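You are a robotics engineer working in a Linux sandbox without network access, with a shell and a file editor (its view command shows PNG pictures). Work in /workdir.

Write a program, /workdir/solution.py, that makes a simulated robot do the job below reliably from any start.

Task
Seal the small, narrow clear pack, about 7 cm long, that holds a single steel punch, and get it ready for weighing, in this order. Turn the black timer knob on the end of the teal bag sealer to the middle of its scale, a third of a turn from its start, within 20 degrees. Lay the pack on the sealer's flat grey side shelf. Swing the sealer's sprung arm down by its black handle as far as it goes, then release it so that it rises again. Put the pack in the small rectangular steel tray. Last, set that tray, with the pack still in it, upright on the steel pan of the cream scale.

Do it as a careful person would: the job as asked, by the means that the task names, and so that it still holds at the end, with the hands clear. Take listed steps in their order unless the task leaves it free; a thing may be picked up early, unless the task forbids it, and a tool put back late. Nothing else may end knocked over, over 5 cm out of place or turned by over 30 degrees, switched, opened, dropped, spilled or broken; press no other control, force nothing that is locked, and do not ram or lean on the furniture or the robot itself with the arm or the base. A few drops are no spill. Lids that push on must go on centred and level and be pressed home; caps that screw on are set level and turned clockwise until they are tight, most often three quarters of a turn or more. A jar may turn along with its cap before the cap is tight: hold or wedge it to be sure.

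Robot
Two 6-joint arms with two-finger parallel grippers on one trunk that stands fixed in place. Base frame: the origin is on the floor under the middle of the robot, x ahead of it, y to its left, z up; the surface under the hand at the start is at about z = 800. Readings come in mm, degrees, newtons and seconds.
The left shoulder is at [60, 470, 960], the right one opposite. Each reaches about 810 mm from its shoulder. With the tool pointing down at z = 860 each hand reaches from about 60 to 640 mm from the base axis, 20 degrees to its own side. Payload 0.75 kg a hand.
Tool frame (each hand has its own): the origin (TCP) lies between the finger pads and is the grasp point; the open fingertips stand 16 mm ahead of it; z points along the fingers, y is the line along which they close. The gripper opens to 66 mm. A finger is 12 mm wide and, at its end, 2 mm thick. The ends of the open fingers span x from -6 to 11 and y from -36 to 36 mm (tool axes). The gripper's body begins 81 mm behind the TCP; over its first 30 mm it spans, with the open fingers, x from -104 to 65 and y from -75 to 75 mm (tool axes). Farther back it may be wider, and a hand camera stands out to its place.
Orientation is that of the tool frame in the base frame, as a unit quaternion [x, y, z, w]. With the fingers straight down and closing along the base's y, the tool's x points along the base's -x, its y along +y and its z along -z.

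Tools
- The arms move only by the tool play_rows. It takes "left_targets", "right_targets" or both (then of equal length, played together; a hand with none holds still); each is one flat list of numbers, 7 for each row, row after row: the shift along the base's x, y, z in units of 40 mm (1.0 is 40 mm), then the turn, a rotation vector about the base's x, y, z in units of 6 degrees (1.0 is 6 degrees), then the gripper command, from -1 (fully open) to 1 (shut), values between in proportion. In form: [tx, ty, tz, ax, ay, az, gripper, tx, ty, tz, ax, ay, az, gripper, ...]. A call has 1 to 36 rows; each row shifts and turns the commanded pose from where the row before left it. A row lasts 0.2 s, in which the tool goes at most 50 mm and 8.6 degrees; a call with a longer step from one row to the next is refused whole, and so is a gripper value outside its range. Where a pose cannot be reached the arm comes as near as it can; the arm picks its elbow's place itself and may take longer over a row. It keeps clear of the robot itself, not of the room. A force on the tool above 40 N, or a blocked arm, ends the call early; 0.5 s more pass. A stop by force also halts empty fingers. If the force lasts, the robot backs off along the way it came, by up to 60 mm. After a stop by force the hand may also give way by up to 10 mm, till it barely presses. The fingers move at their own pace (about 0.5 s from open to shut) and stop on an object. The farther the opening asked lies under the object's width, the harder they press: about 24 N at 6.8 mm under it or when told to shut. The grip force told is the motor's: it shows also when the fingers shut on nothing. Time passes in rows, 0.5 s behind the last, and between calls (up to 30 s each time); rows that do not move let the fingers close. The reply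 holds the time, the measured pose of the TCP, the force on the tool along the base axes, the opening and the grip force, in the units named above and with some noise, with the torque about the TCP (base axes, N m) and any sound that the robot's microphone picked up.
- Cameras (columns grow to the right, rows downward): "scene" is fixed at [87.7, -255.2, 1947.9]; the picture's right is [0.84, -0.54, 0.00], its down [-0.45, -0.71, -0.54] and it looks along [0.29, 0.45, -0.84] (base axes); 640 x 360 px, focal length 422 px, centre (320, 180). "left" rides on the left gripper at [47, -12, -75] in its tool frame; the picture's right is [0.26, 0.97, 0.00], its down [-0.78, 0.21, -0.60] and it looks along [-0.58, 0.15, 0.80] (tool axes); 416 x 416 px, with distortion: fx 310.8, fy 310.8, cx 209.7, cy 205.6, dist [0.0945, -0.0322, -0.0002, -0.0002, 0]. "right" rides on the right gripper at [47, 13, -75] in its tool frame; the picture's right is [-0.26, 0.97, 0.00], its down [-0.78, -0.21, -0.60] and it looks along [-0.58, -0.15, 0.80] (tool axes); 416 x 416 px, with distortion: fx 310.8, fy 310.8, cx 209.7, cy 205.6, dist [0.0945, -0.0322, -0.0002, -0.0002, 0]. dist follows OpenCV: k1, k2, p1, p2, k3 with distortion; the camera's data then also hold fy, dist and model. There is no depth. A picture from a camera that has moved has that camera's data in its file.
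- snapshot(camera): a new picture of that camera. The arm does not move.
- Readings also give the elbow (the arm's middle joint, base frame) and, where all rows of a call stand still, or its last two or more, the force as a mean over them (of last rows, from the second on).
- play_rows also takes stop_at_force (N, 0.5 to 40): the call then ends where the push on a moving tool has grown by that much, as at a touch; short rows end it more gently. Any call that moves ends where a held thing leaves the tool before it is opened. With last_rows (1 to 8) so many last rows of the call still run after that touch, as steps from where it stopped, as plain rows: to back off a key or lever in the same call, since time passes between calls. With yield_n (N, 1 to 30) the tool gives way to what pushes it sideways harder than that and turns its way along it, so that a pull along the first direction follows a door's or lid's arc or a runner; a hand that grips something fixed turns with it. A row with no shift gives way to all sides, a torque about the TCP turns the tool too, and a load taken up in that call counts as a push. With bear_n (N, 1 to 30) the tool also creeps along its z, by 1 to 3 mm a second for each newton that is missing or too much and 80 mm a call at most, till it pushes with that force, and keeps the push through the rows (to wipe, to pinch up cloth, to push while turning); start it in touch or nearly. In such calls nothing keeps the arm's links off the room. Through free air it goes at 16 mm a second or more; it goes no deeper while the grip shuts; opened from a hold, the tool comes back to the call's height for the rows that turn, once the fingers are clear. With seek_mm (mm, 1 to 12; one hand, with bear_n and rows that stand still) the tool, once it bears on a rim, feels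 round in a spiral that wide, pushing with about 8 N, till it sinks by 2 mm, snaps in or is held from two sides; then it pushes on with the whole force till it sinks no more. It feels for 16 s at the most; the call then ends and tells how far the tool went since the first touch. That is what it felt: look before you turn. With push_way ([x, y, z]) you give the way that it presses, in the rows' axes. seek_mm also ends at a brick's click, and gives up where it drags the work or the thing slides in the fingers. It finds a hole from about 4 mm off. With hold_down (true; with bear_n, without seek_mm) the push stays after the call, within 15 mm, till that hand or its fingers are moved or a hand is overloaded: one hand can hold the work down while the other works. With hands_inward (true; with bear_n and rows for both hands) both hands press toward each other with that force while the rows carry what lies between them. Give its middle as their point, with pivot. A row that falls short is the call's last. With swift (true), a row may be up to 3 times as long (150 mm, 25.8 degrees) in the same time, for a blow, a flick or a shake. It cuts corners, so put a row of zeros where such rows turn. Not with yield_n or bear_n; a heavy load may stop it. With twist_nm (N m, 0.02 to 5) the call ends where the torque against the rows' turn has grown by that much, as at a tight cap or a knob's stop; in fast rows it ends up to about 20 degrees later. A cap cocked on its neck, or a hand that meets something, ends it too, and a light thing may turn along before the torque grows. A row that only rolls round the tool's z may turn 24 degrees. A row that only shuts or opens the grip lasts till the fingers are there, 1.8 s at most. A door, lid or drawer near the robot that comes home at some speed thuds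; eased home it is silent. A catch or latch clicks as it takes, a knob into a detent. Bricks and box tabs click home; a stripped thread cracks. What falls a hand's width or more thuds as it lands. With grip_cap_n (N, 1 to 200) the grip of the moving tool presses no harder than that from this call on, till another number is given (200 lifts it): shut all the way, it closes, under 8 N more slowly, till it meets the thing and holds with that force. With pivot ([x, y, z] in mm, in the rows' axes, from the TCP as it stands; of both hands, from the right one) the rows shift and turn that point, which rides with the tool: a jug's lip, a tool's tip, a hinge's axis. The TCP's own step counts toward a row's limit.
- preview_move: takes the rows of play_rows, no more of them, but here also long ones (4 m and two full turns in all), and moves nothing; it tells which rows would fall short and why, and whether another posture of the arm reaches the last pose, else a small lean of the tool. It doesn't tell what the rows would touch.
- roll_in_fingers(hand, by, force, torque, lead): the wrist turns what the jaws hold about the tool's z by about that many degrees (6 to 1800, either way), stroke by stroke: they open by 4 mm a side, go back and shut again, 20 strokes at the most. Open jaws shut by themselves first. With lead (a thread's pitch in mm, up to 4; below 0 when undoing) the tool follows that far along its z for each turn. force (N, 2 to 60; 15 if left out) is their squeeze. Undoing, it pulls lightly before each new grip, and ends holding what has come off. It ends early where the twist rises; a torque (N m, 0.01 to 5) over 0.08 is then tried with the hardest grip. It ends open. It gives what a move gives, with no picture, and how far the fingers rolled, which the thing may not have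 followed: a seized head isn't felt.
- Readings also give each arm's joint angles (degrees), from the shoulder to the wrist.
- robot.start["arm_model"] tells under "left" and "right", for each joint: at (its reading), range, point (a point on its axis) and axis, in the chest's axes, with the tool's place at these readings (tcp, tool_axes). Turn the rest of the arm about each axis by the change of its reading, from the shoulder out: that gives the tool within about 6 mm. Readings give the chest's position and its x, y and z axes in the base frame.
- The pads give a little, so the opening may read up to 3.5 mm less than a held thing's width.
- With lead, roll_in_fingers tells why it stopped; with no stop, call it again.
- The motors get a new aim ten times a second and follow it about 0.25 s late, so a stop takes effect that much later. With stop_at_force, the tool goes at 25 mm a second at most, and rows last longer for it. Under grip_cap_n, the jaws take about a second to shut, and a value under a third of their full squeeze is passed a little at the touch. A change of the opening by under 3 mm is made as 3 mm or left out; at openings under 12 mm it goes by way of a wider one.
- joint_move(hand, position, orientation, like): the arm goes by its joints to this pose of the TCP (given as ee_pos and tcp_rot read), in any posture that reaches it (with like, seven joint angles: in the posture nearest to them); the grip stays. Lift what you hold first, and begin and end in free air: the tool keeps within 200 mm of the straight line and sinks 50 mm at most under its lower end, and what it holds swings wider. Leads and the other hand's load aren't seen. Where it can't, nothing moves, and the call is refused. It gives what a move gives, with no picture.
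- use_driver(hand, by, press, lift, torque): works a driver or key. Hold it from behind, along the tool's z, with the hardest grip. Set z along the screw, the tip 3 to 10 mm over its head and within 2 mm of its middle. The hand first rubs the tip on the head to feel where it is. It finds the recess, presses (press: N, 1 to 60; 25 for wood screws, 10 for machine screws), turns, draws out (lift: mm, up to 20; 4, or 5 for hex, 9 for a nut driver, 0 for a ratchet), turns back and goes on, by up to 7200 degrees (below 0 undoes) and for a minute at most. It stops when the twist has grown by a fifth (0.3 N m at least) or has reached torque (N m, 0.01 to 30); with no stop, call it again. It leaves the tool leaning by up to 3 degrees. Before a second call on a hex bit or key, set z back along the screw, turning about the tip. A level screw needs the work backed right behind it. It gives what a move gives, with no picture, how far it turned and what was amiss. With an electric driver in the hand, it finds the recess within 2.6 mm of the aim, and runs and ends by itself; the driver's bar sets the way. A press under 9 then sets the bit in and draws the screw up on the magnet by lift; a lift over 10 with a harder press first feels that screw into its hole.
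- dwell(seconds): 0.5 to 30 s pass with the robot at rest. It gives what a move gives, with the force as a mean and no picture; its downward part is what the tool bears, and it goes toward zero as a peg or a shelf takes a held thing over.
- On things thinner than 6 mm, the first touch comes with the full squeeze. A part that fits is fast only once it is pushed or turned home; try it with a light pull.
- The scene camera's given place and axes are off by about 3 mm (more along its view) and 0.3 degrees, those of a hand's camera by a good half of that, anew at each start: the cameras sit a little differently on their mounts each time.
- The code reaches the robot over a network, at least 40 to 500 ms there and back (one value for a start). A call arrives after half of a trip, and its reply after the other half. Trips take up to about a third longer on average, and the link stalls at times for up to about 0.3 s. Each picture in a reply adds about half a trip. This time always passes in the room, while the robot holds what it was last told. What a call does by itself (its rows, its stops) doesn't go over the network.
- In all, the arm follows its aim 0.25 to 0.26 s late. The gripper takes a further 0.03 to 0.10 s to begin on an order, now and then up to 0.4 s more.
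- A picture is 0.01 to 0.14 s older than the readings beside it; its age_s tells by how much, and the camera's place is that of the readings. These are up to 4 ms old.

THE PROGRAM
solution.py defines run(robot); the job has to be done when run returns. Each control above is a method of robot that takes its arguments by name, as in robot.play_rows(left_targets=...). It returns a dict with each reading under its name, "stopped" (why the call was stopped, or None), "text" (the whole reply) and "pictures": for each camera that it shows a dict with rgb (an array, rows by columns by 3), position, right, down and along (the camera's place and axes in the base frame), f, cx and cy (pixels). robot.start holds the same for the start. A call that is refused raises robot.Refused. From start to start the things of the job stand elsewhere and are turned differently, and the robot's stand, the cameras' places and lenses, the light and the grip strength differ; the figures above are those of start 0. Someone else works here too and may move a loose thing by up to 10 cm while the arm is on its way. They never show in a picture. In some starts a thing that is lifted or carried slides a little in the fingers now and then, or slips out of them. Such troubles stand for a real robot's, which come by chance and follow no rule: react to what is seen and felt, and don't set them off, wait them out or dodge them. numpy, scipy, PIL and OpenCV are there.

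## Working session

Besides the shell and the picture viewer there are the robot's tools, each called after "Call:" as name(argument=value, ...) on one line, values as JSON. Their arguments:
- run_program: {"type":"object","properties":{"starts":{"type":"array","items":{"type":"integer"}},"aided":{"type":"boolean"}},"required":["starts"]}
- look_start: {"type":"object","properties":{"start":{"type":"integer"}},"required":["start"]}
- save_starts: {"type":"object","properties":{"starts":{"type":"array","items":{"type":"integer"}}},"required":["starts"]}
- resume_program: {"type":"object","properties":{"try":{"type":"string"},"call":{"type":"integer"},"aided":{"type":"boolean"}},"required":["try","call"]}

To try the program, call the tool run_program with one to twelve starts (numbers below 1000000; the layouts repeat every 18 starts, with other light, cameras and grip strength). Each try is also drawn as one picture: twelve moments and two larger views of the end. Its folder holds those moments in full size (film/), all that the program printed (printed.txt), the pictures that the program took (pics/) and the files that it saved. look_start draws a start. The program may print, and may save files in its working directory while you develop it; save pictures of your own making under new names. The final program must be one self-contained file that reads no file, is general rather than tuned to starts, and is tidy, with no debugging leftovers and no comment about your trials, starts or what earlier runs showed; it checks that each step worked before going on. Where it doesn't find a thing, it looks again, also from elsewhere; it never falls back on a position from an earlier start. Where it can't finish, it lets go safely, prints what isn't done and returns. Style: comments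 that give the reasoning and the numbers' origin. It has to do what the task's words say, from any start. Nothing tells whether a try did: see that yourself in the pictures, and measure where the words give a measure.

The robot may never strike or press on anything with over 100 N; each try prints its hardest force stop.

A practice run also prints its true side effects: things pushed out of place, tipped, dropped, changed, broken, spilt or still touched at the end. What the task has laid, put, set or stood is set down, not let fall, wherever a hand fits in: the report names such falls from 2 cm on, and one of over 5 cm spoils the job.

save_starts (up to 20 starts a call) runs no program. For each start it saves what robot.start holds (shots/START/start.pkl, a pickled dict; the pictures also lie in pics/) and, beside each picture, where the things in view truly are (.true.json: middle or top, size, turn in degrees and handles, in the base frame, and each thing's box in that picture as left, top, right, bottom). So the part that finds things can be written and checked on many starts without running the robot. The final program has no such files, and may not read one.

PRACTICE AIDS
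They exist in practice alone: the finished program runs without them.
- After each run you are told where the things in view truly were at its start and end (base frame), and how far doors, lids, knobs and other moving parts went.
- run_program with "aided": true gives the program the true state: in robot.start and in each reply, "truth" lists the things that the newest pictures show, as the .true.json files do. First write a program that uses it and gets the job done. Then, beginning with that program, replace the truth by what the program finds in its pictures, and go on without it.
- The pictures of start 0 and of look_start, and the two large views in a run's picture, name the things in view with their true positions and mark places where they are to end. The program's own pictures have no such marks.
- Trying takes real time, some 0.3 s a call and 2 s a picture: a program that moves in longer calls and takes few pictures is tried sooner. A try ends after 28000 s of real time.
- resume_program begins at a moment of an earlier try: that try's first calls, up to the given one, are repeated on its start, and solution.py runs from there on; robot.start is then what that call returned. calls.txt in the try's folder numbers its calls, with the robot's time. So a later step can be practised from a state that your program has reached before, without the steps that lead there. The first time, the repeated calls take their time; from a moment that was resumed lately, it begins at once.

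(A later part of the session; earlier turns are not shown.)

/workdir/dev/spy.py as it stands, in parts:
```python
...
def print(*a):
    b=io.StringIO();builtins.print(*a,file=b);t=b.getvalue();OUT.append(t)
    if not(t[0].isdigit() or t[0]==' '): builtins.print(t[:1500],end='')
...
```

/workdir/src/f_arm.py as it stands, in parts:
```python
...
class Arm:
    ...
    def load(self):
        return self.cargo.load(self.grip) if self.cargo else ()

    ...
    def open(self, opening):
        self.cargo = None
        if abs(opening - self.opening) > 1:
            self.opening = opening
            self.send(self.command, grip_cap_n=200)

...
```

Call:
run_program(starts=[36,39,41,42,43,44,46,47,51,53])

```text
start 36: the program ran to its end; ended at 297 s after 182 calls; force stops 0; side effects: none; picture: runs/013_start36/film.png
truly, at the start (base frame, mm): sealing time dial middle [371.0, 400.0, 833.0], turned to 0.0 degrees (shut 0.0, open 240.0); wrapped punch middle [485.0, 154.0, 808.0], turned 67.0 degrees; sealer tray top [560.0, 348.0, 875.0], turned -90.0 degrees; sealer arm middle [559.0, 400.0, 976.0], turned to -0.0 degrees (shut 0.0, open 22.0); parts tray top [392.0, -35.0, 804.0], turned 69.0 degrees; small parts tray middle [392.0, -35.0, 810.0], turned 69.0 degrees; scale pan top [654.0, 101.0, 870.0], turned 90.0 degrees; inspection stamp middle [450.0, -700.0, 835.0], turned -90.0 degrees
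truly, at the end (base frame, mm): sealing time dial middle [371.0, 398.0, 833.0], turned to 119.3 degrees (shut 0.0, open 240.0); wrapped punch middle [654.0, 99.0, 890.0]; sealer tray top [560.0, 347.0, 875.0], turned -90.0 degrees; sealer arm middle [559.0, 399.0, 976.0], turned to -0.0 degrees (shut 0.0, open 22.0); parts tray top [656.0, 102.0, 874.0], turned 134.0 degrees; small parts tray middle [656.0, 102.0, 880.0], turned 134.0 degrees; scale pan top [654.0, 101.0, 870.0], turned 90.0 degrees; bag sealer middle [580.0, 338.0, 857.0], turned -90.0 degrees; inspection stamp middle [450.0, -700.0, 835.0], turned -90.0 degrees
truly, parts that move: sealing time dial turns from 0 (shut) to 240 (open) degrees: 0 at the start, 0 to 119.3 on the way, 119.3 at the end; sealer arm turns from 0 (shut) to 22 (open) degrees: -0 at the start, -0 to 22 on the way, -0 at the end; tare key slides from 0 (shut) to 2 (open) mm: -0 at the start, -0 to -0 on the way, -0 at the end; scale's power key slides from 0 (shut) to 2 (open) mm: -0 at the start, -0 to -0 on the way, -0 at the end
All done.

start 39: the program ran to its end; ended at 259 s after 202 calls; force stops 0; side effects: none; picture: runs/013_start39/film.png
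truly, at the start (base frame, mm): sealing time dial middle [371.0, 200.0, 833.0], turned to 0.0 degrees (shut 0.0, open 240.0); wrapped punch middle [451.0, -30.0, 808.0], turned -152.0 degrees; sealer tray top [560.0, 148.0, 875.0], turned -90.0 degrees; sealer arm middle [559.0, 200.0, 976.0], turned to -0.0 degrees (shut 0.0, open 22.0); parts tray top [360.0, -130.0, 804.0], turned 5.0 degrees; small parts tray middle [360.0, -130.0, 810.0], turned 5.0 degrees; scale pan top [654.0, -99.0, 870.0], turned 90.0 degrees
truly, at the end (base frame, mm): sealing time dial middle [371.0, 200.0, 833.0], turned to 113.6 degrees (shut 0.0, open 240.0); wrapped punch middle [651.0, -103.0, 891.0]; sealer tray top [560.0, 148.0, 875.0], turned -90.0 degrees; sealer arm middle [559.0, 200.0, 976.0], turned to -0.0 degrees (shut 0.0, open 22.0); parts tray top [652.0, -102.0, 874.0], turned 44.0 degrees; small parts tray middle [652.0, -102.0, 880.0], turned 44.0 degrees; scale pan top [654.0, -99.0, 870.0], turned 90.0 degrees
truly, parts that move: sealing time dial turns from 0 (shut) to 240 (open) degrees: 0 at the start, 0 to 113.6 on the way, 113.6 at the end; sealer arm turns from 0 (shut) to 22 (open) degrees: -0 at the start, -0 to 22 on the way, -0 at the end; scale's power key slides from 0 (shut) to 2 (open) mm: -0 at the start, -0 to -0 on the way, -0 at the end; tare key slides from 0 (shut) to 2 (open) mm: -0 at the start, -0 to -0 on the way, -0 at the end
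All done.

start 41: the program ran to its end; ended at 347 s after 241 calls; force stops 0; side effects: none; picture: runs/013_start41/film.png
truly, at the start (base frame, mm): sealing time dial middle [321.0, 200.0, 833.0], turned to 0.0 degrees (shut 0.0, open 240.0); wrapped punch middle [319.0, -29.0, 808.0], turned 158.0 degrees; sealer tray top [510.0, 148.0, 875.0], turned -90.0 degrees; sealer arm middle [509.0, 200.0, 976.0], turned to -0.0 degrees (shut 0.0, open 22.0); parts tray top [317.0, -207.0, 804.0], turned -105.0 degrees; small parts tray middle [317.0, -207.0, 810.0], turned -105.0 degrees; scale pan top [604.0, -99.0, 870.0], turned 90.0 degrees; bag sealer middle [530.0, 139.0, 857.0], turned -90.0 degrees
truly, at the end (base frame, mm): sealing time dial middle [321.0, 200.0, 833.0], turned to 124.8 degrees (shut 0.0, open 240.0); wrapped punch middle [620.0, -114.0, 891.0]; sealer tray top [510.0, 148.0, 875.0], turned -90.0 degrees; sealer arm middle [509.0, 200.0, 976.0], turned to -0.0 degrees (shut 0.0, open 22.0); parts tray top [616.0, -117.0, 874.0], turned -147.0 degrees; small parts tray middle [616.0, -117.0, 880.0], turned -147.0 degrees; scale pan top [604.0, -99.0, 870.0], turned 90.0 degrees
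truly, parts that move: sealing time dial turns from 0 (shut) to 240 (open) degrees: 0 at the start, 0 to 124.8 on the way, 124.8 at the end; sealer arm turns from 0 (shut) to 22 (open) degrees: -0 at the start, -0 to 22 on the way, -0 at the end; tare key slides from 0 (shut) to 2 (open) mm: -0 at the start, -0 to -0 on the way, -0 at the end; scale's power key slides from 0 (shut) to 2 (open) mm: -0 at the start, -0 to -0 on the way, -0 at the end; degreaser spray trigger turns from 0 (shut) to 20 (open) degrees: -0 at the start, -0 to -0 on the way, -0 at the end
lay_on_shelf: the pack slipped out of the fingers
All done.

start 42: the program ran to its end; ended at 304 s after 217 calls; force stops 0; side effects: none; picture: runs/013_start42/film.png
truly, at the start (base frame, mm): sealing time dial middle [371.0, 200.0, 833.0], turned to 0.0 degrees (shut 0.0, open 240.0); wrapped punch middle [468.0, -2.0, 808.0], turned -82.0 degrees; sealer tray top [560.0, 148.0, 875.0], turned -90.0 degrees; sealer arm middle [559.0, 200.0, 976.0], turned to -0.0 degrees (shut 0.0, open 22.0); parts tray top [419.0, -160.0, 804.0], turned -135.0 degrees; small parts tray middle [419.0, -160.0, 810.0], turned -135.0 degrees; scale pan top [654.0, -99.0, 870.0], turned 90.0 degrees
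truly, at the end (base frame, mm): sealing time dial middle [371.0, 200.0, 833.0], turned to 114.9 degrees (shut 0.0, open 240.0); wrapped punch middle [653.0, -108.0, 890.0]; sealer tray top [560.0, 148.0, 875.0], turned -90.0 degrees; sealer arm middle [559.0, 200.0, 976.0], turned to -0.0 degrees (shut 0.0, open 22.0); parts tray top [645.0, -107.0, 874.0], turned 151.0 degrees; small parts tray middle [645.0, -107.0, 880.0], turned 151.0 degrees; scale pan top [654.0, -99.0, 870.0], turned 90.0 degrees
truly, parts that move: sealing time dial turns from 0 (shut) to 240 (open) degrees: 0 at the start, 0 to 114.9 on the way, 114.9 at the end; sealer arm turns from 0 (shut) to 22 (open) degrees: -0 at the start, -0 to 22 on the way, -0 at the end; tare key slides from 0 (shut) to 2 (open) mm: -0 at the start, -0 to -0 on the way, -0 at the end; scale's power key slides from 0 (shut) to 2 (open) mm: -0 at the start, -0 to -0 on the way, -0 at the end
All done.

start 43: the program ran to its end; ended at 279 s after 192 calls; force stops 0; side effects: none; picture: runs/013_start43/film.png
truly, at the start (base frame, mm): sealing time dial middle [371.0, 200.0, 833.0], turned to 0.0 degrees (shut 0.0, open 240.0); wrapped punch middle [444.0, -36.0, 808.0], turned 106.0 degrees; sealer tray top [560.0, 148.0, 875.0], turned -90.0 degrees; sealer arm middle [559.0, 200.0, 976.0], turned to -0.0 degrees (shut 0.0, open 22.0); parts tray top [444.0, -178.0, 804.0], turned 147.0 degrees; small parts tray middle [444.0, -178.0, 810.0], turned 147.0 degrees; scale pan top [654.0, -99.0, 870.0], turned 90.0 degrees
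truly, at the end (base frame, mm): sealing time dial middle [371.0, 200.0, 833.0], turned to 114.2 degrees (shut 0.0, open 240.0); wrapped punch middle [646.0, -87.0, 887.0]; sealer tray top [560.0, 148.0, 875.0], turned -90.0 degrees; sealer arm middle [559.0, 200.0, 976.0], turned to -0.0 degrees (shut 0.0, open 22.0); parts tray top [656.0, -94.0, 874.0], turned -147.0 degrees; small parts tray middle [656.0, -94.0, 880.0], turned -147.0 degrees; scale pan top [654.0, -99.0, 870.0], turned 90.0 degrees
truly, parts that move: sealing time dial turns from 0 (shut) to 240 (open) degrees: 0 at the start, 0 to 114.2 on the way, 114.2 at the end; sealer arm turns from 0 (shut) to 22 (open) degrees: -0 at the start, -0 to 22 on the way, -0 at the end; tare key slides from 0 (shut) to 2 (open) mm: -0 at the start, -0 to -0 on the way, -0 at the end; scale's power key slides from 0 (shut) to 2 (open) mm: -0 at the start, -0 to -0 on the way, -0 at the end
All done.

start 44: the program ran to its end; ended at 323 s after 172 calls; force stops 0; side effects: none; picture: runs/013_start44/film.png
truly, at the start (base frame, mm): sealing time dial middle [321.0, 150.0, 833.0], turned to 0.0 degrees (shut 0.0, open 240.0); wrapped punch middle [413.0, -57.0, 808.0], turned 99.0 degrees; sealer tray top [510.0, 98.0, 875.0], turned -90.0 degrees; sealer arm middle [509.0, 150.0, 976.0], turned to -0.0 degrees (shut 0.0, open 22.0); parts tray top [363.0, -152.0, 804.0], turned 72.0 degrees; small parts tray middle [363.0, -152.0, 810.0], turned 72.0 degrees; scale pan top [604.0, -149.0, 870.0], turned 90.0 degrees
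truly, at the end (base frame, mm): sealing time dial middle [321.0, 149.0, 833.0], turned to 120.1 degrees (shut 0.0, open 240.0); wrapped punch middle [607.0, -153.0, 890.0]; sealer tray top [510.0, 97.0, 875.0], turned -90.0 degrees; sealer arm middle [509.0, 149.0, 976.0], turned to -0.0 degrees (shut 0.0, open 22.0); parts tray top [602.0, -150.0, 874.0], turned 65.0 degrees; small parts tray middle [602.0, -150.0, 880.0], turned 65.0 degrees; scale pan top [604.0, -149.0, 870.0], turned 90.0 degrees
truly, parts that move: sealing time dial turns from 0 (shut) to 240 (open) degrees: 0 at the start, 0 to 120.1 on the way, 120.1 at the end; sealer arm turns from 0 (shut) to 22 (open) degrees: -0 at the start, -0 to 22 on the way, -0 at the end; tare key slides from 0 (shut) to 2 (open) mm: -0 at the start, -0 to -0 on the way, -0 at the end; scale's power key slides from 0 (shut) to 2 (open) mm: -0 at the start, -0 to -0 on the way, -0 at the end
All done.

start 46: the program ran to its end; ended at 262 s after 180 calls; force stops 0; side effects: none; picture: runs/013_start46/film.png
truly, at the start (base frame, mm): sealing time dial middle [371.0, 400.0, 833.0], turned to 0.0 degrees (shut 0.0, open 240.0); wrapped punch middle [409.0, 187.0, 808.0], turned -103.0 degrees; sealer tray top [560.0, 348.0, 875.0], turned -90.0 degrees; sealer arm middle [559.0, 400.0, 976.0], turned to -0.0 degrees (shut 0.0, open 22.0); parts tray top [381.0, -49.0, 804.0], turned 36.0 degrees; small parts tray middle [381.0, -49.0, 810.0], turned 36.0 degrees; scale pan top [654.0, 101.0, 870.0], turned 90.0 degrees; inspection stamp middle [450.0, -700.0, 835.0], turned -90.0 degrees
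truly, at the end (base frame, mm): sealing time dial middle [371.0, 400.0, 833.0], turned to 119.3 degrees (shut 0.0, open 240.0); wrapped punch middle [668.0, 102.0, 890.0]; sealer tray top [560.0, 348.0, 875.0], turned -90.0 degrees; sealer arm middle [559.0, 400.0, 976.0], turned to -0.0 degrees (shut 0.0, open 22.0); parts tray top [653.0, 108.0, 874.0], turned 118.0 degrees; small parts tray middle [653.0, 108.0, 880.0], turned 118.0 degrees; scale pan top [654.0, 101.0, 870.0], turned 90.0 degrees; bag sealer middle [580.0, 338.0, 857.0], turned -90.0 degrees; inspection stamp middle [450.0, -700.0, 835.0], turned -90.0 degrees
truly, parts that move: sealing time dial turns from 0 (shut) to 240 (open) degrees: 0 at the start, 0 to 119.3 on the way, 119.3 at the end; sealer arm turns from 0 (shut) to 22 (open) degrees: -0 at the start, -0 to 22 on the way, -0 at the end; tare key slides from 0 (shut) to 2 (open) mm: -0 at the start, -0 to -0 on the way, -0 at the end; scale's power key slides from 0 (shut) to 2 (open) mm: -0 at the start, -0 to -0 on the way, -0 at the end
All done.

start 47: the program ran to its end; ended at 283 s after 198 calls; force stops 0; side effects: none; picture: runs/013_start47/film.png
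truly, at the start (base frame, mm): sealing time dial middle [371.0, 100.0, 833.0], turned to 0.0 degrees (shut 0.0, open 240.0); wrapped punch middle [371.0, -179.0, 808.0], turned -98.0 degrees; sealer tray top [560.0, 48.0, 875.0], turned -90.0 degrees; sealer arm middle [559.0, 100.0, 976.0], turned to -0.0 degrees (shut 0.0, open 22.0); parts tray top [483.0, -226.0, 804.0], turned 103.0 degrees; small parts tray middle [483.0, -226.0, 810.0], turned 103.0 degrees; scale pan top [654.0, -200.0, 870.0], turned 90.0 degrees
truly, at the end (base frame, mm): sealing time dial middle [371.0, 100.0, 833.0], turned to 125.4 degrees (shut 0.0, open 240.0); wrapped punch middle [662.0, -200.0, 892.0]; sealer tray top [560.0, 48.0, 875.0], turned -90.0 degrees; sealer arm middle [559.0, 100.0, 976.0], turned to -0.0 degrees (shut 0.0, open 22.0); parts tray top [662.0, -195.0, 874.0], turned -175.0 degrees; small parts tray middle [662.0, -195.0, 880.0], turned -175.0 degrees; scale pan top [654.0, -200.0, 870.0], turned 90.0 degrees
truly, parts that move: sealing time dial turns from 0 (shut) to 240 (open) degrees: 0 at the start, 0 to 125.4 on the way, 125.4 at the end; sealer arm turns from 0 (shut) to 22 (open) degrees: -0 at the start, -0 to 22 on the way, -0 at the end; scale's power key slides from 0 (shut) to 2 (open) mm: -0 at the start, -0 to -0 on the way, -0 at the end; tare key slides from 0 (shut) to 2 (open) mm: -0 at the start, -0 to -0 on the way, -0 at the end; degreaser spray trigger turns from 0 (shut) to 20 (open) degrees: -0 at the start, -0 to -0 on the way, -0 at the end
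All done.

start 51: the program ran to its end; ended at 274 s after 208 calls; force stops 0; side effects: none; picture: runs/013_start51/film.png
truly, at the start (base frame, mm): sealing time dial middle [321.0, 250.0, 833.0], turned to 0.0 degrees (shut 0.0, open 240.0); wrapped punch middle [429.0, 23.0, 808.0], turned -178.0 degrees; sealer tray top [510.0, 198.0, 875.0], turned -90.0 degrees; sealer arm middle [509.0, 250.0, 976.0], turned to -0.0 degrees (shut 0.0, open 22.0); parts tray top [351.0, -149.0, 804.0], turned 171.0 degrees; small parts tray middle [351.0, -149.0, 810.0], turned 171.0 degrees; scale pan top [604.0, -49.0, 870.0], turned 90.0 degrees; bag sealer middle [530.0, 189.0, 857.0], turned -90.0 degrees
truly, at the end (base frame, mm): sealing time dial middle [321.0, 249.0, 833.0], turned to 118.8 degrees (shut 0.0, open 240.0); wrapped punch middle [590.0, -60.0, 892.0]; sealer tray top [510.0, 198.0, 875.0], turned -90.0 degrees; sealer arm middle [509.0, 250.0, 976.0], turned to -0.0 degrees (shut 0.0, open 22.0); parts tray top [598.0, -48.0, 874.0], turned -136.0 degrees; small parts tray middle [598.0, -48.0, 880.0], turned -136.0 degrees; scale pan top [604.0, -49.0, 870.0], turned 90.0 degrees; bag sealer middle [530.0, 188.0, 857.0], turned -90.0 degrees
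truly, parts that move: sealing time dial turns from 0 (shut) to 240 (open) degrees: 0 at the start, 0 to 118.8 on the way, 118.8 at the end; sealer arm turns from 0 (shut) to 22 (open) degrees: -0 at the start, -0 to 22 on the way, -0 at the end; tare key slides from 0 (shut) to 2 (open) mm: -0 at the start, -0 to -0 on the way, -0 at the end; scale's power key slides from 0 (shut) to 2 (open) mm: -0 at the start, -0 to -0 on the way, -0 at the end
All done.

start 53: the program ran to its end; ended at 256 s after 187 calls; force stops 0; side effects: none; picture: runs/013_start53/film.png
truly, at the start (base frame, mm): sealing time dial middle [321.0, 350.0, 833.0], turned to 0.0 degrees (shut 0.0, open 240.0); wrapped punch middle [426.0, 107.0, 808.0], turned 1.0 degrees; sealer tray top [510.0, 298.0, 875.0], turned -90.0 degrees; sealer arm middle [509.0, 350.0, 976.0], turned to -0.0 degrees (shut 0.0, open 22.0); parts tray top [350.0, -58.0, 804.0], turned -5.0 degrees; small parts tray middle [350.0, -58.0, 810.0], turned -5.0 degrees; scale pan top [604.0, 51.0, 870.0], turned 90.0 degrees; bag sealer middle [530.0, 289.0, 857.0], turned -90.0 degrees; inspection stamp middle [400.0, -750.0, 835.0], turned -90.0 degrees
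truly, at the end (base frame, mm): sealing time dial middle [321.0, 350.0, 833.0], turned to 119.6 degrees (shut 0.0, open 240.0); wrapped punch middle [620.0, 54.0, 890.0]; sealer tray top [510.0, 298.0, 875.0], turned -90.0 degrees; sealer arm middle [509.0, 350.0, 976.0], turned to -0.0 degrees (shut 0.0, open 22.0); parts tray top [611.0, 54.0, 874.0], turned -15.0 degrees; small parts tray middle [611.0, 54.0, 880.0], turned -15.0 degrees; scale pan top [604.0, 51.0, 870.0], turned 90.0 degrees; bag sealer middle [530.0, 288.0, 857.0], turned -90.0 degrees; inspection stamp middle [400.0, -750.0, 835.0], turned -90.0 degrees
truly, parts that move: sealing time dial turns from 0 (shut) to 240 (open) degrees: 0 at the start, 0 to 119.6 on the way, 119.6 at the end; sealer arm turns from 0 (shut) to 22 (open) degrees: -0 at the start, -0 to 22 on the way, -0 at the end; tare key slides from 0 (shut) to 2 (open) mm: -0 at the start, -0 to -0 on the way, -0 at the end; scale's power key slides from 0 (shut) to 2 (open) mm: -0 at the start, -0 to -0 on the way, -0 at the end; degreaser spray trigger turns from 0 (shut) to 20 (open) degrees: -0 at the start, -0 to -0 on the way, -0 at the end
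All done.
```

```bash
cd /workdir; python3 dev/digest.py 013; grep -B32 -A22 "slipped" runs/013_start41/spy.txt | cut -c1-200
```

```text
013_start36 d.99 d.99 d.96 d.99 d.99 d.98 d.99 P1.16/0.51 [pl c0.8 l10/10] e1 pe(0,0,0.48) e0 P1.38/0.54 h[-0.-4.50.] P1.36/0.53 [pl c0.2 l25/25] P1.37/0.55 [pl c0.2 l25/25] T.99 P0.01 P1.38/0.53 [pl c0.1 l25/25] e2 pe(2,2,0.52) T- T.00 moved=False e1 T.99 P1.36/0.07 [tl c0.8 l40/40] T.99 P1.34 [tl c0.7 l40/40] e0 e4 T.97 P1.34/0.12 OK
013_start39 d.99 d.96 d.95 d.97 d.98 d.97 d.98 P1.13/0.27 [pr c5.1 l35/50] e-1 pe(-8,1,0.48) e-1 pe(-2,2,0.42) e4 P1.31/0.63 h[-0.-3.0.] P1.25/0.59 [pr c1.6 l50/35] P1.29/0.65 [pr c1.4 l50/35] T.86 P0.10/0.00 P1.25/0.43 [pr c1.6 l50/35] e4 pe(-9,1,0.36) e5 pe(15,8,0.48) e4 T.80 moved=False e0 T.89 P1.40/0.58 [tr c0.9 l40/40] T.95 P1.35/0.22 [tr c0.6 l40/40] e0 e8 T.92 P1.06/0.13 OK
013_start41 d.95 d.95 d.99 d.97 d.96 d.99 d.98 d.93 d.99 d.99 P1.35/0.41 [pl c2.5 l20/20] e2 pe(3,-10,0.62) 
  !!81 lay_on_shelf: the pack slipped out of the fingers
   P0.13/0.11 P0.12/0.11 P1.53/0.56 [pl c2.6 l30/30] e2 pe(8,2,0.42) e2 pe(-3,-1,0.5) e1 P1.43/0.27 h[0.1.50.] P1.51/0.02 [pr c1.6 l45/30] P1.43/0.71 [pr c1.4 l45/30] T.98 P P1.40/0.72 [pr c1.5 l45/30] e7 pe(-6,9,0.5) T- T.96 moved=False e1 T.97 P1.32 [tr c0.5 l30/30] T.97 P1.31/0.07 [tr c0.5 l30/30] e0 e8 T.99 P1.22/0.40 OK
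013_start42 d.99 d.98 d.99 d.99 d.99 d.98 d.99 P1.11/0.51 [pr c4.6 l45/45] e-6 pe(14,-13,0.61) e-6 pe(3,-0,0.66) e-5 P1.18/0.27 h[0.4.50.] P1.27/0.29 [pr c2.1 l45/30] P1.30/0.46 [pr c1.8 l45/30] T.98 P P1.27/0.40 [pr c1.9 l45/30] e-5 pe(9,-10,0.52) e-0 pe(-6,2,0.56) T- T- moved=False e-2 T.98 P1.26/0.06 [tr c1.9 l35/35] T.98 P1.28 [tr c1.8 l35/35] e10 e4 T.96 P1.09/0.04 OK
013_start43 d.99 d.98 d.97 d.99 d.99 d.99 d.00 P1.28/0.18 [pr c4.7 l35/50] e4 pe(3,13,0.59) e-6 P1.21/0.53 h[-0.-2.0.] P1.28/0.57 [pr c1.3 l45/30] P1.31/0.49 [pr c1.2 l45/30] T.98 P0.06/0.02 P1.28/0.56 [pr c1.1 l45/30] e-7 pe(15,14,0.63) e-6 pe(2,-0,0.58) T- T.98 moved=False e6 T.97 P1.44/0.17 [tr c0.7 l45/45] T.99 P1.44/0.18 [tr c0.7 l45/45] e11 e2 T.86 P0.96/0.66 OK
013_start44 d.98 d.99 d.99 d.96 d.98 d.98 d.96 T- P1.34/0.29 [pr c4.2 l30/30] e5 pe(-3,6,0.59) e4 P1.10/0.66 h[0.-4.50.] P1.09/0.55 [pr c0.7 l30/30] P1.11/0.55 [pr c0.5 l30/30] T.98 P0.12 P1.17/0.61 [pr c0.6 l30/30] e4 pe(-3,10,0.53) T- T.94 moved=False e2 T.96 P0.92/0.13 [tr c0.4 l20/20] T.97 P0.93/0.13 [tr c0.2 l20/20] e2 e3 T.95 P0.89/0.23 OK
013_start46 d.99 d.97 d.98 d.96 d.96 d.00 d.98 P1.28/0.31 [pl c2.1 l15/15] e2 pe(3,-2,0.64) e-1 P1.21/0.44 h[0.-16.0.] P1.26/0.62 [pl c2.0 l35/35] P1.21/0.56 [pl c2.0 l35/35] T.98 P0.02 P1.22/0.59 [pl c2.0 l35/35] e-2 pe(0,-5,0.47) T- T.85 moved=False e7 T.99 P1.24/0.26 [tl c1.5 l40/40] T.96 P1.23/0.27 [tl c1.5 l40/40] e7 e6 T.98 P1.19/0.09 OK
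013_start47 d.95 d.97 d.85 d.97 d.97 d.85 d.97 T.98 P0.32/0.15 P1.28/0.60 [pr c1.5 l35/35] e2 pe(6,-10,0.64) e-1 P1.52/0.71 h[0.0.0.] P1.52/0.73 [pr c0.6 l35/35] P1.52/0.71 [pr c0.7 l35/35] T.99 P0.00 P1.51/0.72 [pr c0.6 l35/35] e-1 pe(8,-7,0.58) e-1 pe(-4,1,0.52) T- T- moved=False e2 T.00 P1.52/0.27 [tr c0.9 l30/30] T.99 P1.53/0.21 [tr c0.8 l30/30] e1 e0 T.95 P1.24/0.48 OK
013_start51 d.99 d.98 d.96 d.96 d.97 d.99 d.97 P1.26/0.43 [pl c4.2 l-0/-0] e2 pe(4,-6,0.48) e1 e0 P1.47/0.70 h[0.-7.0.] P1.45/0.72 [pl c2.9 l40/40] P1.46/0.71 [pl c2.2 l40/40] T.99 P0.04 P1.46/0.75 [pl c3.1 l40/40] e3 pe(10,9,0.59) e2 pe(-4,-2,0.63) T.96 moved=False e4 T.98 P1.16/0.07 [tr c0.5 l40/40] T.96 P1.14/0.14 [tr c0.4 l40/40] e3 e4 T.95 P1.14/0.26 OK
013_start53 d.99 d.99 d.98 d.99 d.99 d.00 d.99 P1.24/0.20 [pl c0.7 l10/10] e0 pe(3,3,0.54) e-0 P1.23/0.55 h[-0.-5.0.] P1.23/0.52 [pl c0.2 l20/20] P1.22/0.55 [pl c0.2 l20/20] T.99 P0.06 P1.20/0.51 [pl c0.2 l25/25] e-0 pe(2,-5,0.5) T- T.99 moved=False e2 T.98 P1.32/0.14 [tl c1.0 l40/40] T.99 P1.29/0.15 [tl c0.9 l40/40] e1 e5 T.94 P1.25/0.21 OK
   > spot ('tray', ['[ 321.6 -215.3  800. ] 76'], None)
   > spot ('pack', ['[325.  -30.6 800. ] 60', '[509. 373. 800.] 90', '[399. 285. 800.] 0'], None)
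56 102.6 l join go<watch_pack [ 328.3    8.4 1121.8] cmd [-0.9 -2.9  7.7] got [  23.2 -461.5  -34.3] f [ -9.  16. -10.] w 66.0 [ 58.  18.  57.   4.  77. -63.] 
57 104.0 l join go<watch_pack [339.3  -6.7 881. ] cmd [-0.7 -1.5  3.9] got [  11.   -15.1 -240.8] f [-3.  6.  2.] w 66.0 [ 58.  43.  58.   4.  76. -63.] 
58 snap 12 left watch_pack<seek<prepare
   > find_packs_close (['1.35 [326.4 -27.5 800. ] -125', '0.41 [310.9 -54.3 800. ] -85'], None)
   > seek pack left cost 2.5 lean 20 grip 20 roll 0 
59 105.8 l join go<take [328.4 -25.6 858.8] cmd [ 1.2 -0.7  3.3] got [-10.9 -18.9 -22.2] f [ 1. -3.  6.] w 66.0 [ 55.  44.  64.  20.  67. -77.] 
60 106.7 l play open<take [328.  -25.9 858.5] cmd [0. 0. 0.] got [-0.4 -0.3 -0.3] f [ 1. -3.  5.] w 66.0  
61 107.9 l play lower<take [328.1 -25.6 840.9] cmd [  0.    0.5 -17.4] got [  0.1   0.3 -17.6] f [ 2. -2.  6.] w 66.0  
62 109.2 l play lower<take [327.5 -23.8 826.8] cmd [ -0.    0.2 -12.8] got [ -0.6   1.8 -14.1] f [-0.  0.  6.] w 66.0  
63 110.0 l play press_down<lower [327.8 -24.2 823.6] cmd [ 0.  0. -3.] got [ 0.3 -0.4 -3.2] f [ 0. -0.  4.] w 66.0  
64 110.8 l play press_down<lower [328.  -24.3 821.7] cmd [ 0.  0. -3.] got [ 0.2 -0.1 -1.9] f [ 2. -3.  6.] w 66.0  
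65 111.7 l play press_down<lower [327.9 -24.1 819.4] cmd [ 0.  0. -3.] got [-0.1  0.2 -2.3] f [ 3. -4.  6.] w 66.0  
66 112.5 l play press_down<lower [328.2 -24.3 819.3] cmd [ 0.  0. -3.] got [ 0.3 -0.2 -0.1] f [ 2. -1.  9.] w 65.4  
67 113.3 l play lower<take [328.  -24.1 819.4] cmd [0.  0.  7.5] got [-0.2  0.2  0.1] f [-6.  6.  3.] w 66.0  
   > lower early 2.2
68 snap 13 left punch_offset<take<lay_on_shelf
   > find_punch_end (array([  3., -10.]), np.float64(0.62))
69 117.9 l play shut<take [327.9 -23.2 819.4] cmd [0. 0. 0.] got [-0.1  0.9  0. ] f [-8. 11.  3.] w 15.4  
70 118.8 l play shut<take [327.9 -23.3 819.4] cmd [0. 0. 0.] got [ 0.  -0.1  0. ] f [-8. 12.  2.] w 14.7  
71 120.3 l play reach<take [327.8 -23.9 856.9] cmd [ 1.4 -5.7 63.4] got [-0.1 -0.6 37.5] f [ 1. -2. -8.] w 14.5  
72 122.0 l play reach<put [326.6 -23.5 930.9] cmd [-1.9  5.4 72.5] got [-1.2  0.4 74. ] f [ 0. -1. -8.] w 14.5  
73 126.3 l play reach<put [399.6  29.8 929.3] cmd [ 73.7  53.  -10.6] got [73.  53.3 -1.6] f [-0.  1. -5.] w 14.5  
74 130.5 l play reach<put [470.2  80.1 933.2] cmd [ 71.5  52.7 -11.1] got [70.6 50.3  3.9] f [-17.  20.  -5.] w 14.5  
75 131.8 l play lower<put [470.6  81.6 913.6] cmd [ -0.2   1.3 -23.7] got [  0.4   1.5 -19.6] f [ 2. -4.  5.] w 14.5  
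76 132.8 l play lower<put [470.3  81.8 899.5] cmd [ -1.   -0.8 -15. ] got [ -0.3   0.2 -14.1] f [ 3. -3.  6.] w 14.5  
77 133.7 l play press_down<lower [470.8  81.8 896.2] cmd [ 0.  0. -3.] got [ 0.5  0.  -3.3] f [-1. -1.  5.] w 14.5  
78 134.5 l play press_down<lower [471.3  81.8 894. ] cmd [ 0.  0. -3.] got [ 0.5  0.  -2.2] f [ 3. -5.  7.] w 14.5  
79 135.9 l play press_down<lower [471.7  80.5 893.3] cmd [ 0.  0. -3.] got [ 0.4 -1.3 -0.7] f [ 10. -16.  13.] w 12.8  
80 137.3 l play press_down<lower [472.2  79.7 893. ] cmd [ 0.  0. -3.] got [ 0.5 -0.8 -0.3] f [-5.  4.  8.] w 8.8  
81 138.8 l play lower<put [470.2  82.5 893.9] cmd [0.  0.  8.5] got [-2.   2.8  0.9] f [-15.  19.  -1.] w 1.9  
lay_on_shelf: the pack slipped out of the fingers
82 139.6 l play open<back_off [470.3  81.8 893.5] cmd [0. 0. 0.] got [ 0.1 -0.7 -0.4] f [  8. -11.   8.] w 19.6  
83 141.4 l play reach<back_off [462.2  76.4 946.9] cmd [-11.   -5.8  79.3] got [-8.1 -5.4 53.4] f [ 0.  1. -8.] w 19.9  
84 142.5 l join go<park [ 456.8   81.  1044.4] cmd [-1.3  3.6 25. ] got [-5.4  4.6 97.5] f [ 16. -22.   7.] w 19.9 [ 51.  34.  47. -20.  88.  82.] 
85 143.8 l join go<park [ 444.   321.8 1125.8] cmd [-6.2  4.8 14. ] got [-12.8 240.8  81.4] f [16. -8.  8.] w 19.9 [ 26.   8.  68. -10.  98.  41.] 
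86 145.2 l join go<park [ 305.4  469.  1156.1] cmd [-6.3  0.8  4.8] got [-138.6  147.2   30.3] f [11. -1.  7.] w 19.9 [  0. -19.  91.   0. 108.   0.] 
87 snap 14 scene views<survey<<lambda>
   > find_sealer [328.7 191.4 800. ] -0
   > find_scale [ 612. -112.  800.] 0
   > spot ('tray', ['[ 324.  -215.9  800. ] 76'], None)
   > spot ('pack', ['[482.8  82.6 875. ] 22', '[399. 285. 800.] 0', '[509. 373. 800.] 90'], None)
88 150.5 l play open<watch_pack [ 303.7  469.8 1155.1] cmd [0. 0. 0.] got [-1.7  0.8 -1. ] f [ 7. -2.  3.] w 66.0  
89 152.7 l join go<watch_pack [ 331.    10.1 1121.2] cmd [-0.3 -2.9  8.3] got [  27.3 -459.7  -33.9] f [-10.  16.  -9.] w 66.0 [ 58.  19.  57.   5.  78. -68.] 
90 154.0 l join go<watch_pack [343.   -5.7 882.1] cmd [-1.1 -0.8  2.8] got [  12.   -15.8 -239.1] f [ 1. -0.  4.] w 66.0 [ 58.  44.  57.   5.  77. -68.] 
91 snap 15 left watch_pack<seek<prepare
   > find_packs_close (['0.13 [378.6 -38.5 800. ] -130', '0.11 [324.5 -57.3 800. ] -85'], None)
92 155.5 l join go<watch_pack [291.5  -6.1 881.1] cmd [ 0.4 -3.5 25. ] got [-51.5  -0.4  -1. ] f [ 11. -20.  -2.] w 66.0 [ 63.  37.  69.   3.  70. -43.] 
93 snap 16 left watch_pack<seek<prepare
   > find_packs_close (['0.12 [284.5 -41.1 800. ] 20', '0.11 [314.  -58.7 800. ] -85'], None)
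94 157.1 l join go<park [ 283.6    7.7 1109.7] cmd [-1.7  5.7 22. ] got [ -7.9  13.8 228.6] f [  4. -11.   2.] w 66.0 [ 63.  12.  69.   3.  70. -43.] 
95 159.2 l join go<park [ 304.8  470.1 1155.9] cmd [-5.7  1.4  5. ] got [ 21.2 462.4  46.2] f [10. -1.  8.] w 66.0 [  0. -19.  91.  -0. 108.  -0.] 
96 snap 17 scene views<guesses<seek
   > spot ('pack', ['[486.5  84.2 875. ] 22', '[450.7  73.9 875. ] 172', '[509. 373. 800.] 90'], None)
```

View /workdir/runs/013_start41/film.png

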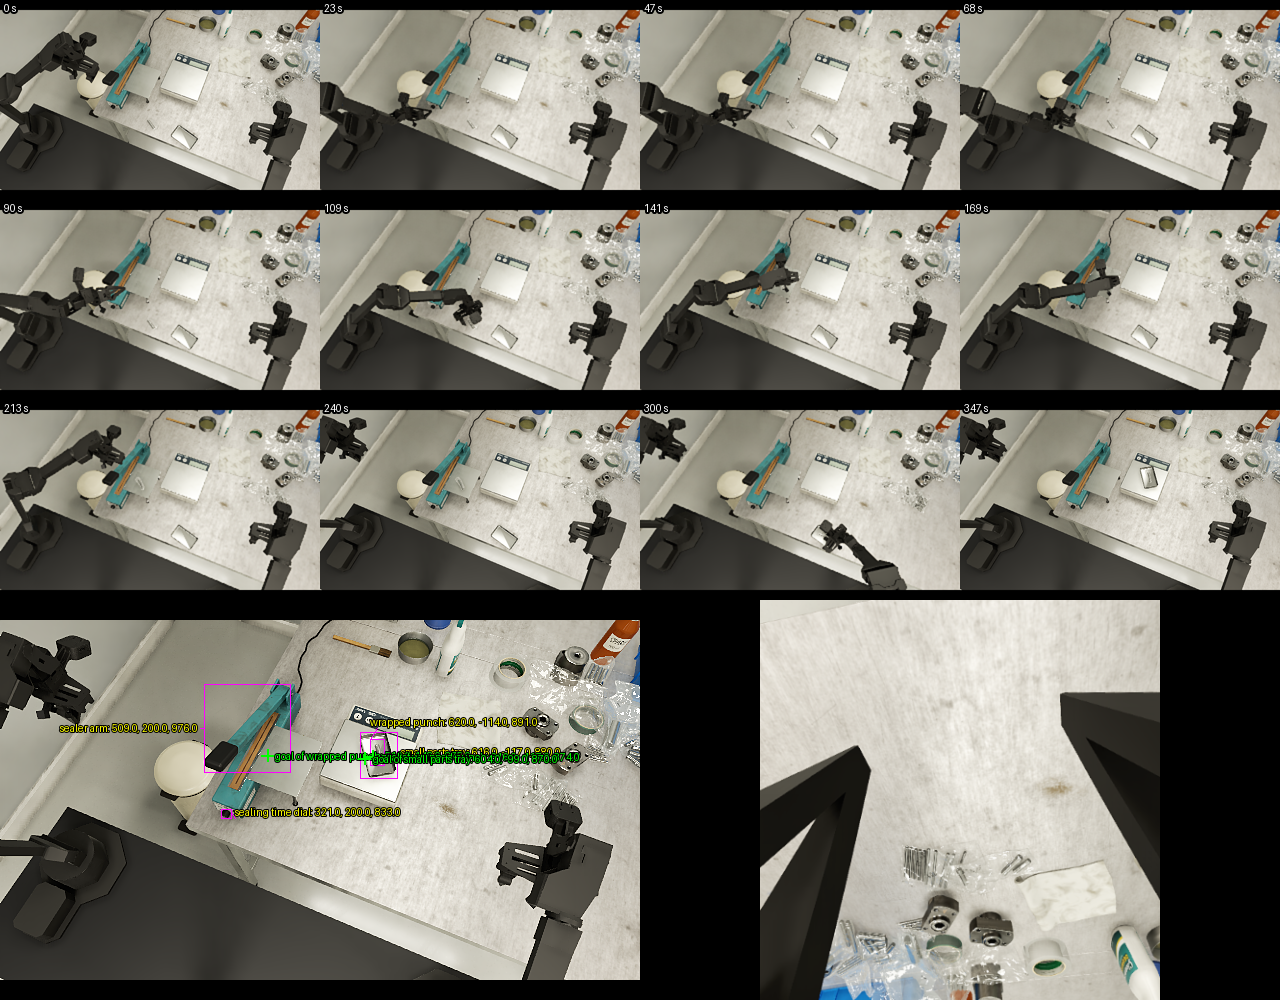

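```bash
cd /workdir; for r in runs/013*; do echo $r; grep "spot ('tray'" $r/spy.txt | head -3 | cut -c21-50 | tr '\n' ' '; echo; grep "spot ('pack'" $r/spy.txt | head -2 | cut -c21-50 | tr '\n' ' '; echo; done; grep -c . runs/013_start41/calls.txt; ls runs/013_start41; python3 - <<'EOF'
import pickle,glob,collections
c=collections.Counter()
for f in glob.glob('/workdir/runs/01[123]*/calls.pkl'):
    for n,name,h,kw,r,who in pickle.load(open(f,'rb')):
        for l in r['text'].split('\n'):
            k=l.split(':')[0]
            if not k.startswith(('left','right','clock','chest')): c[l[:110]]+=1
for k,v in c.most_common(25): print(v,k)
EOF
```

```text
runs/013_start36
'[392.3 -36.  800. ] 68'], Non '[392.3 -36.  800. ] 68'], Non '[392.3 -36.  800. ] 68'], Non 
'[496.5 154.5 800. ] 150', '[  '[496.5 154.5 800. ] 150', '[  
runs/013_start39
'[ 358.8 -129.2  800. ] 4'], N '[ 358.8 -129.2  800. ] 4'], N '[ 358.8 -129.2  800. ] 4'], N 
'[443.4 -23.3 800. ] 112', '[  '[444.2 -25.1 800. ] 112', '[  
runs/013_start41
'[ 321.6 -215.3  800. ] 76'],  '[ 321.6 -215.3  800. ] 76'],  '[ 324.  -215.9  800. ] 76'],  
'[325.  -30.6 800. ] 60', '[50 '[325.  -30.6 800. ] 60', '[50 
runs/013_start42
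'[ 416.3 -168.2  800. ] 48'],  '[ 416.3 -168.2  800. ] 48'],  '[ 416.3 -168.2  800. ] 48'],  
'[461. -15. 800.] 0', '[607.   '[461. -15. 800.] 0', '[607. 3 
runs/013_start43
'[ 443.4 -175.7  800. ] 148'], '[ 443.4 -175.7  800. ] 148'], '[ 443.4 -175.7  800. ] 148'], 
'[449.1 -31.4 800. ] 7', '[ 30 '[449.1 -31.4 800. ] 7', '[ 30 
runs/013_start44
'[ 362.2 -150.6  800. ] 68'],  '[ 362.2 -150.6  800. ] 68'],  '[ 359.4 -149.3  800. ] 72'],  
'[411. -47. 800.] 0', '[799. 1 '[415. -47. 800.] 0', '[801. 1 
runs/013_start46
'[384.4 -41.5 800. ] 36'], Non '[384.4 -41.5 800. ] 36'], Non '[384.4 -41.5 800. ] 36'], Non 
'[403.5 193.5 800. ] 158', '[8 '[403.9 194.1 800. ] 150', '[8 
runs/013_start47
'[ 487.5 -222.6  800. ] 104'], '[ 487.5 -222.6  800. ] 104'], '[ 487.5 -222.6  800. ] 104'], 
'[ 376.5 -183.   800. ] 172',  '[ 376.5 -183.   800. ] 172',  
runs/013_start51
'[ 345.8 -141.4  800. ] 168',  '[ 346.4 -144.5  800. ] 172',  '[ 345.8 -141.4  800. ] 168',  
'[423.1  32.8 800. ] 82', '[38 '[423.1  32.8 800. ] 82', '[38 
runs/013_start53
'[350.9 -55.7 800. ] 176'], No '[350.9 -55.7 800. ] 176'], No '[350.9 -55.7 800. ] 176'], No 
'[430.1  99.5 800. ] 75'], Non '[429.9 100.5 800. ] 82'], Non 
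241
calls.pkl
calls.txt
film
film.png
log.pkl
pics
printed.txt
solution.py
spy.txt
79 stops so far: 1, the hardest at 40 N
17 heard: thud
1 stopped in row 3 (right hand): the force on the tool passed its limit at 40 N (the readings are from after the
```

```bash
cd /workdir; grep -H "thud" runs/013*/spy.txt runs/01[12]*/printed.txt | cut -c1-190; grep -B14 -A3 thud runs/013_start43/spy.txt | cut -c1-170
```

```text
runs/013_start39/spy.txt:101 139.9 l play press_down<swing_lever [405.4 197.6 945.6] cmd [ 0.  0. -3.] got [ 0.   0.  -2.3] f [-0.  0. 14.] w 0.0   heard: thud
runs/013_start41/spy.txt:151 224.2 l play press_down<swing_lever [362.4 192.4 944.7] cmd [ 0.  0. -3.] got [ 0.  -0.5 -3.5] f [-0.  1. 14.] w 0.0   heard: thud
runs/013_start42/spy.txt:112 165.9 l play press_down<swing_lever [401.6 197.7 943.4] cmd [ 0.  0. -3.] got [ 0.  -0.2 -2.9] f [-0.  0. 13.] w 0.0   heard: thud
runs/013_start43/spy.txt:89 141.6 l play press_down<swing_lever [405.8 199.6 942.7] cmd [ 0.  0. -3.] got [-0.3  0.2 -2.5] f [ 0.  1. 13.] w 0.0   heard: thud
runs/013_start44/spy.txt:84 170.5 l play press_down<swing_lever [353.7 149.1 943.5] cmd [ 0.  0. -3.] got [-0.1 -0.7 -3.2] f [ 2.  1. 14.] w 0.0   heard: thud
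runs/013_start46/spy.txt:85 132.6 l play press_down<swing_lever [411.7 396.2 943.2] cmd [ 0.  0. -3.] got [-0.5 -0.1 -4.1] f [ 0.  1. 14.] w 0.0   heard: thud
runs/013_start51/spy.txt:103 148.7 l play press_down<swing_lever [356.5 249.1 942.1] cmd [ 0.  0. -3.] got [ 0.   0.1 -3.2] f [-1.  0. 14.] w 0.0   heard: thud
runs/013_start53/spy.txt:87 133.4 l play press_down<swing_lever [356.5 346.3 943.6] cmd [ 0.  0. -3.] got [-0.2 -0.3 -3.6] f [-1.  2. 14.] w 0.0   heard: thud
runs/011_start12/printed.txt:120 200.2 l play press_down<swing_lever [400.6 390.9 943.5] cmd [ 0.  0. -3.] got [-0.2  0.  -3.2] f [ 1.  0. 14.] w 0.0   heard: thud
runs/011_start14/printed.txt:91 144.0 l play press_down<swing_lever [361.2 165.  941.3] cmd [ 0.  0. -3.] got [ 0.  -0.4 -2.4] f [ 1.  0. 14.] w 0.0   heard: thud
runs/011_start3/printed.txt:101 140.4 l play press_down<swing_lever [407.2 197.4 945.4] cmd [ 0.  0. -3.] got [-0.3  0.  -3.1] f [ 0. -2. 13.] w 0.0   heard: thud
runs/011_start6/printed.txt:109 171.2 l play press_down<swing_lever [406.7 199.6 943.1] cmd [ 0.  0. -3.] got [ 0.5 -0.9 -3.2] f [ 0.  0. 14.] w 0.0   heard: thud
runs/012_start19/printed.txt:96 148.4 l play press_down<swing_lever [403.5 204.6 943.2] cmd [ 0.  0. -3.] got [-0.2  0.  -2.3] f [ 2. -1. 12.] w 0.0   heard: thud
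runs/012_start20/printed.txt:95 137.5 l play press_down<swing_lever [406.4 211.1 942.9] cmd [ 0.  0. -3.] got [-0.2  0.2 -3. ] f [ 1. -0. 14.] w 0.2   heard: thud
runs/012_start22/printed.txt:116 161.2 l play press_down<swing_lever [354.3 198.7 943.1] cmd [ 0.  0. -3.] got [ 0.2 -0.3 -3.2] f [ 0.  2. 14.] w 0.0   heard: thud
runs/012_start27/printed.txt:85 155.1 l play press_down<swing_lever [400.6 406.4 941.4] cmd [ 0.  0. -3.] got [ 0.2 -0.2 -2.9] f [ 1.  2. 14.] w 0.0   heard: thud
runs/012_start34/printed.txt:98 147.5 l play press_down<swing_lever [362.1 249.5 942.6] cmd [ 0.  0. -3.] got [ 0.3 -0.3 -3. ] f [ 0. -0. 14.] w 0.0   heard: thud
   > find_packs_close (['1.21 [518.   77.5 875. ] 45', '0.53 [540.9 113.5 875. ] 85'], None)
77 122.9 r join go<park [ 304.7 -468.9 1156.9] cmd [-5.6 -0.9  4. ] got [-169.5 -516.2  199.7] f [11.  2. 10.] w 65.9 [  0. -19.  91.  -0. 108.   0.] 
78 124.6 l join go<swing_lever [ 464.4  200.8 1110.7] cmd [ 1.1 -1.7  7. ] got [ 162.  -270.6  -50. ] f [-14.  11. -10.] w 65.7 [35. 22. 50. -4. 98. 19.] 
79 snap 12 left swing_lever<seal<<lambda>
   > find_handle [-0. -2.  0.]
80 129.7 l play shut<swing_lever [ 466.7  198.5 1109.1] cmd [0. 0. 0.] got [ 2.3 -2.3 -1.6] f [ 3. -4.  4.] w 0.0  
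81 130.6 l play shut<swing_lever [ 466.7  198.5 1109. ] cmd [0. 0. 0.] got [ 0.   0.  -0.1] f [ 4. -2.  4.] w 0.0  
82 131.6 l play reach<swing_lever [ 452.1  197.9 1089.2] cmd [-19.1   0.3  -8.4] got [-14.6  -0.6 -19.8] f [ 17. -12.   9.] w 0.0  
83 136.3 l play swing_lever<seal [406.8 200.  959.9] cmd [ -41.1   -1.8 -153.4] got [ -45.3    2.1 -129.3] f [ 1.  2. 12.] w 0.0  
84 137.2 l play press_down<swing_lever [406.4 200.  957.6] cmd [ 0.  0. -3.] got [-0.4  0.  -2.3] f [ 0.  2. 13.] w 0.0  
85 138.0 l play press_down<swing_lever [406.5 199.6 954.4] cmd [ 0.  0. -3.] got [ 0.1 -0.4 -3.2] f [ 0.  2. 14.] w 0.0  
86 139.0 l play press_down<swing_lever [406.4 199.3 951.4] cmd [ 0.  0. -3.] got [-0.1 -0.3 -3. ] f [ 1.  0. 14.] w 0.0  
87 139.9 l play press_down<swing_lever [406.2 199.4 948.1] cmd [ 0.  0. -3.] got [-0.2  0.1 -3.3] f [ 0.  1. 13.] w 0.0  
88 140.7 l play press_down<swing_lever [406.1 199.4 945.2] cmd [ 0.  0. -3.] got [-0.1  0.  -2.9] f [ 0.  1. 13.] w 0.0  
89 141.6 l play press_down<swing_lever [405.8 199.6 942.7] cmd [ 0.  0. -3.] got [-0.3  0.2 -2.5] f [ 0.  1. 13.] w 0.0   heard: thud
90 142.5 l play press_down<swing_lever [405.8 199.6 939.1] cmd [ 0.  0. -3.] got [ 0.   0.  -3.6] f [-2.  3. 13.] w 0.0  
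91 143.3 l play press_down<swing_lever [405.9 199.3 938.1] cmd [ 0.  0. -3.] got [ 0.1 -0.3 -1. ] f [ 2. -1. 20.] w 0.0  
92 144.2 l play press_down<swing_lever [406.  199.3 938. ] cmd [ 0.  0. -3.] got [ 0.1  0.  -0.1] f [-2.  1. 22.] w 0.0  
```

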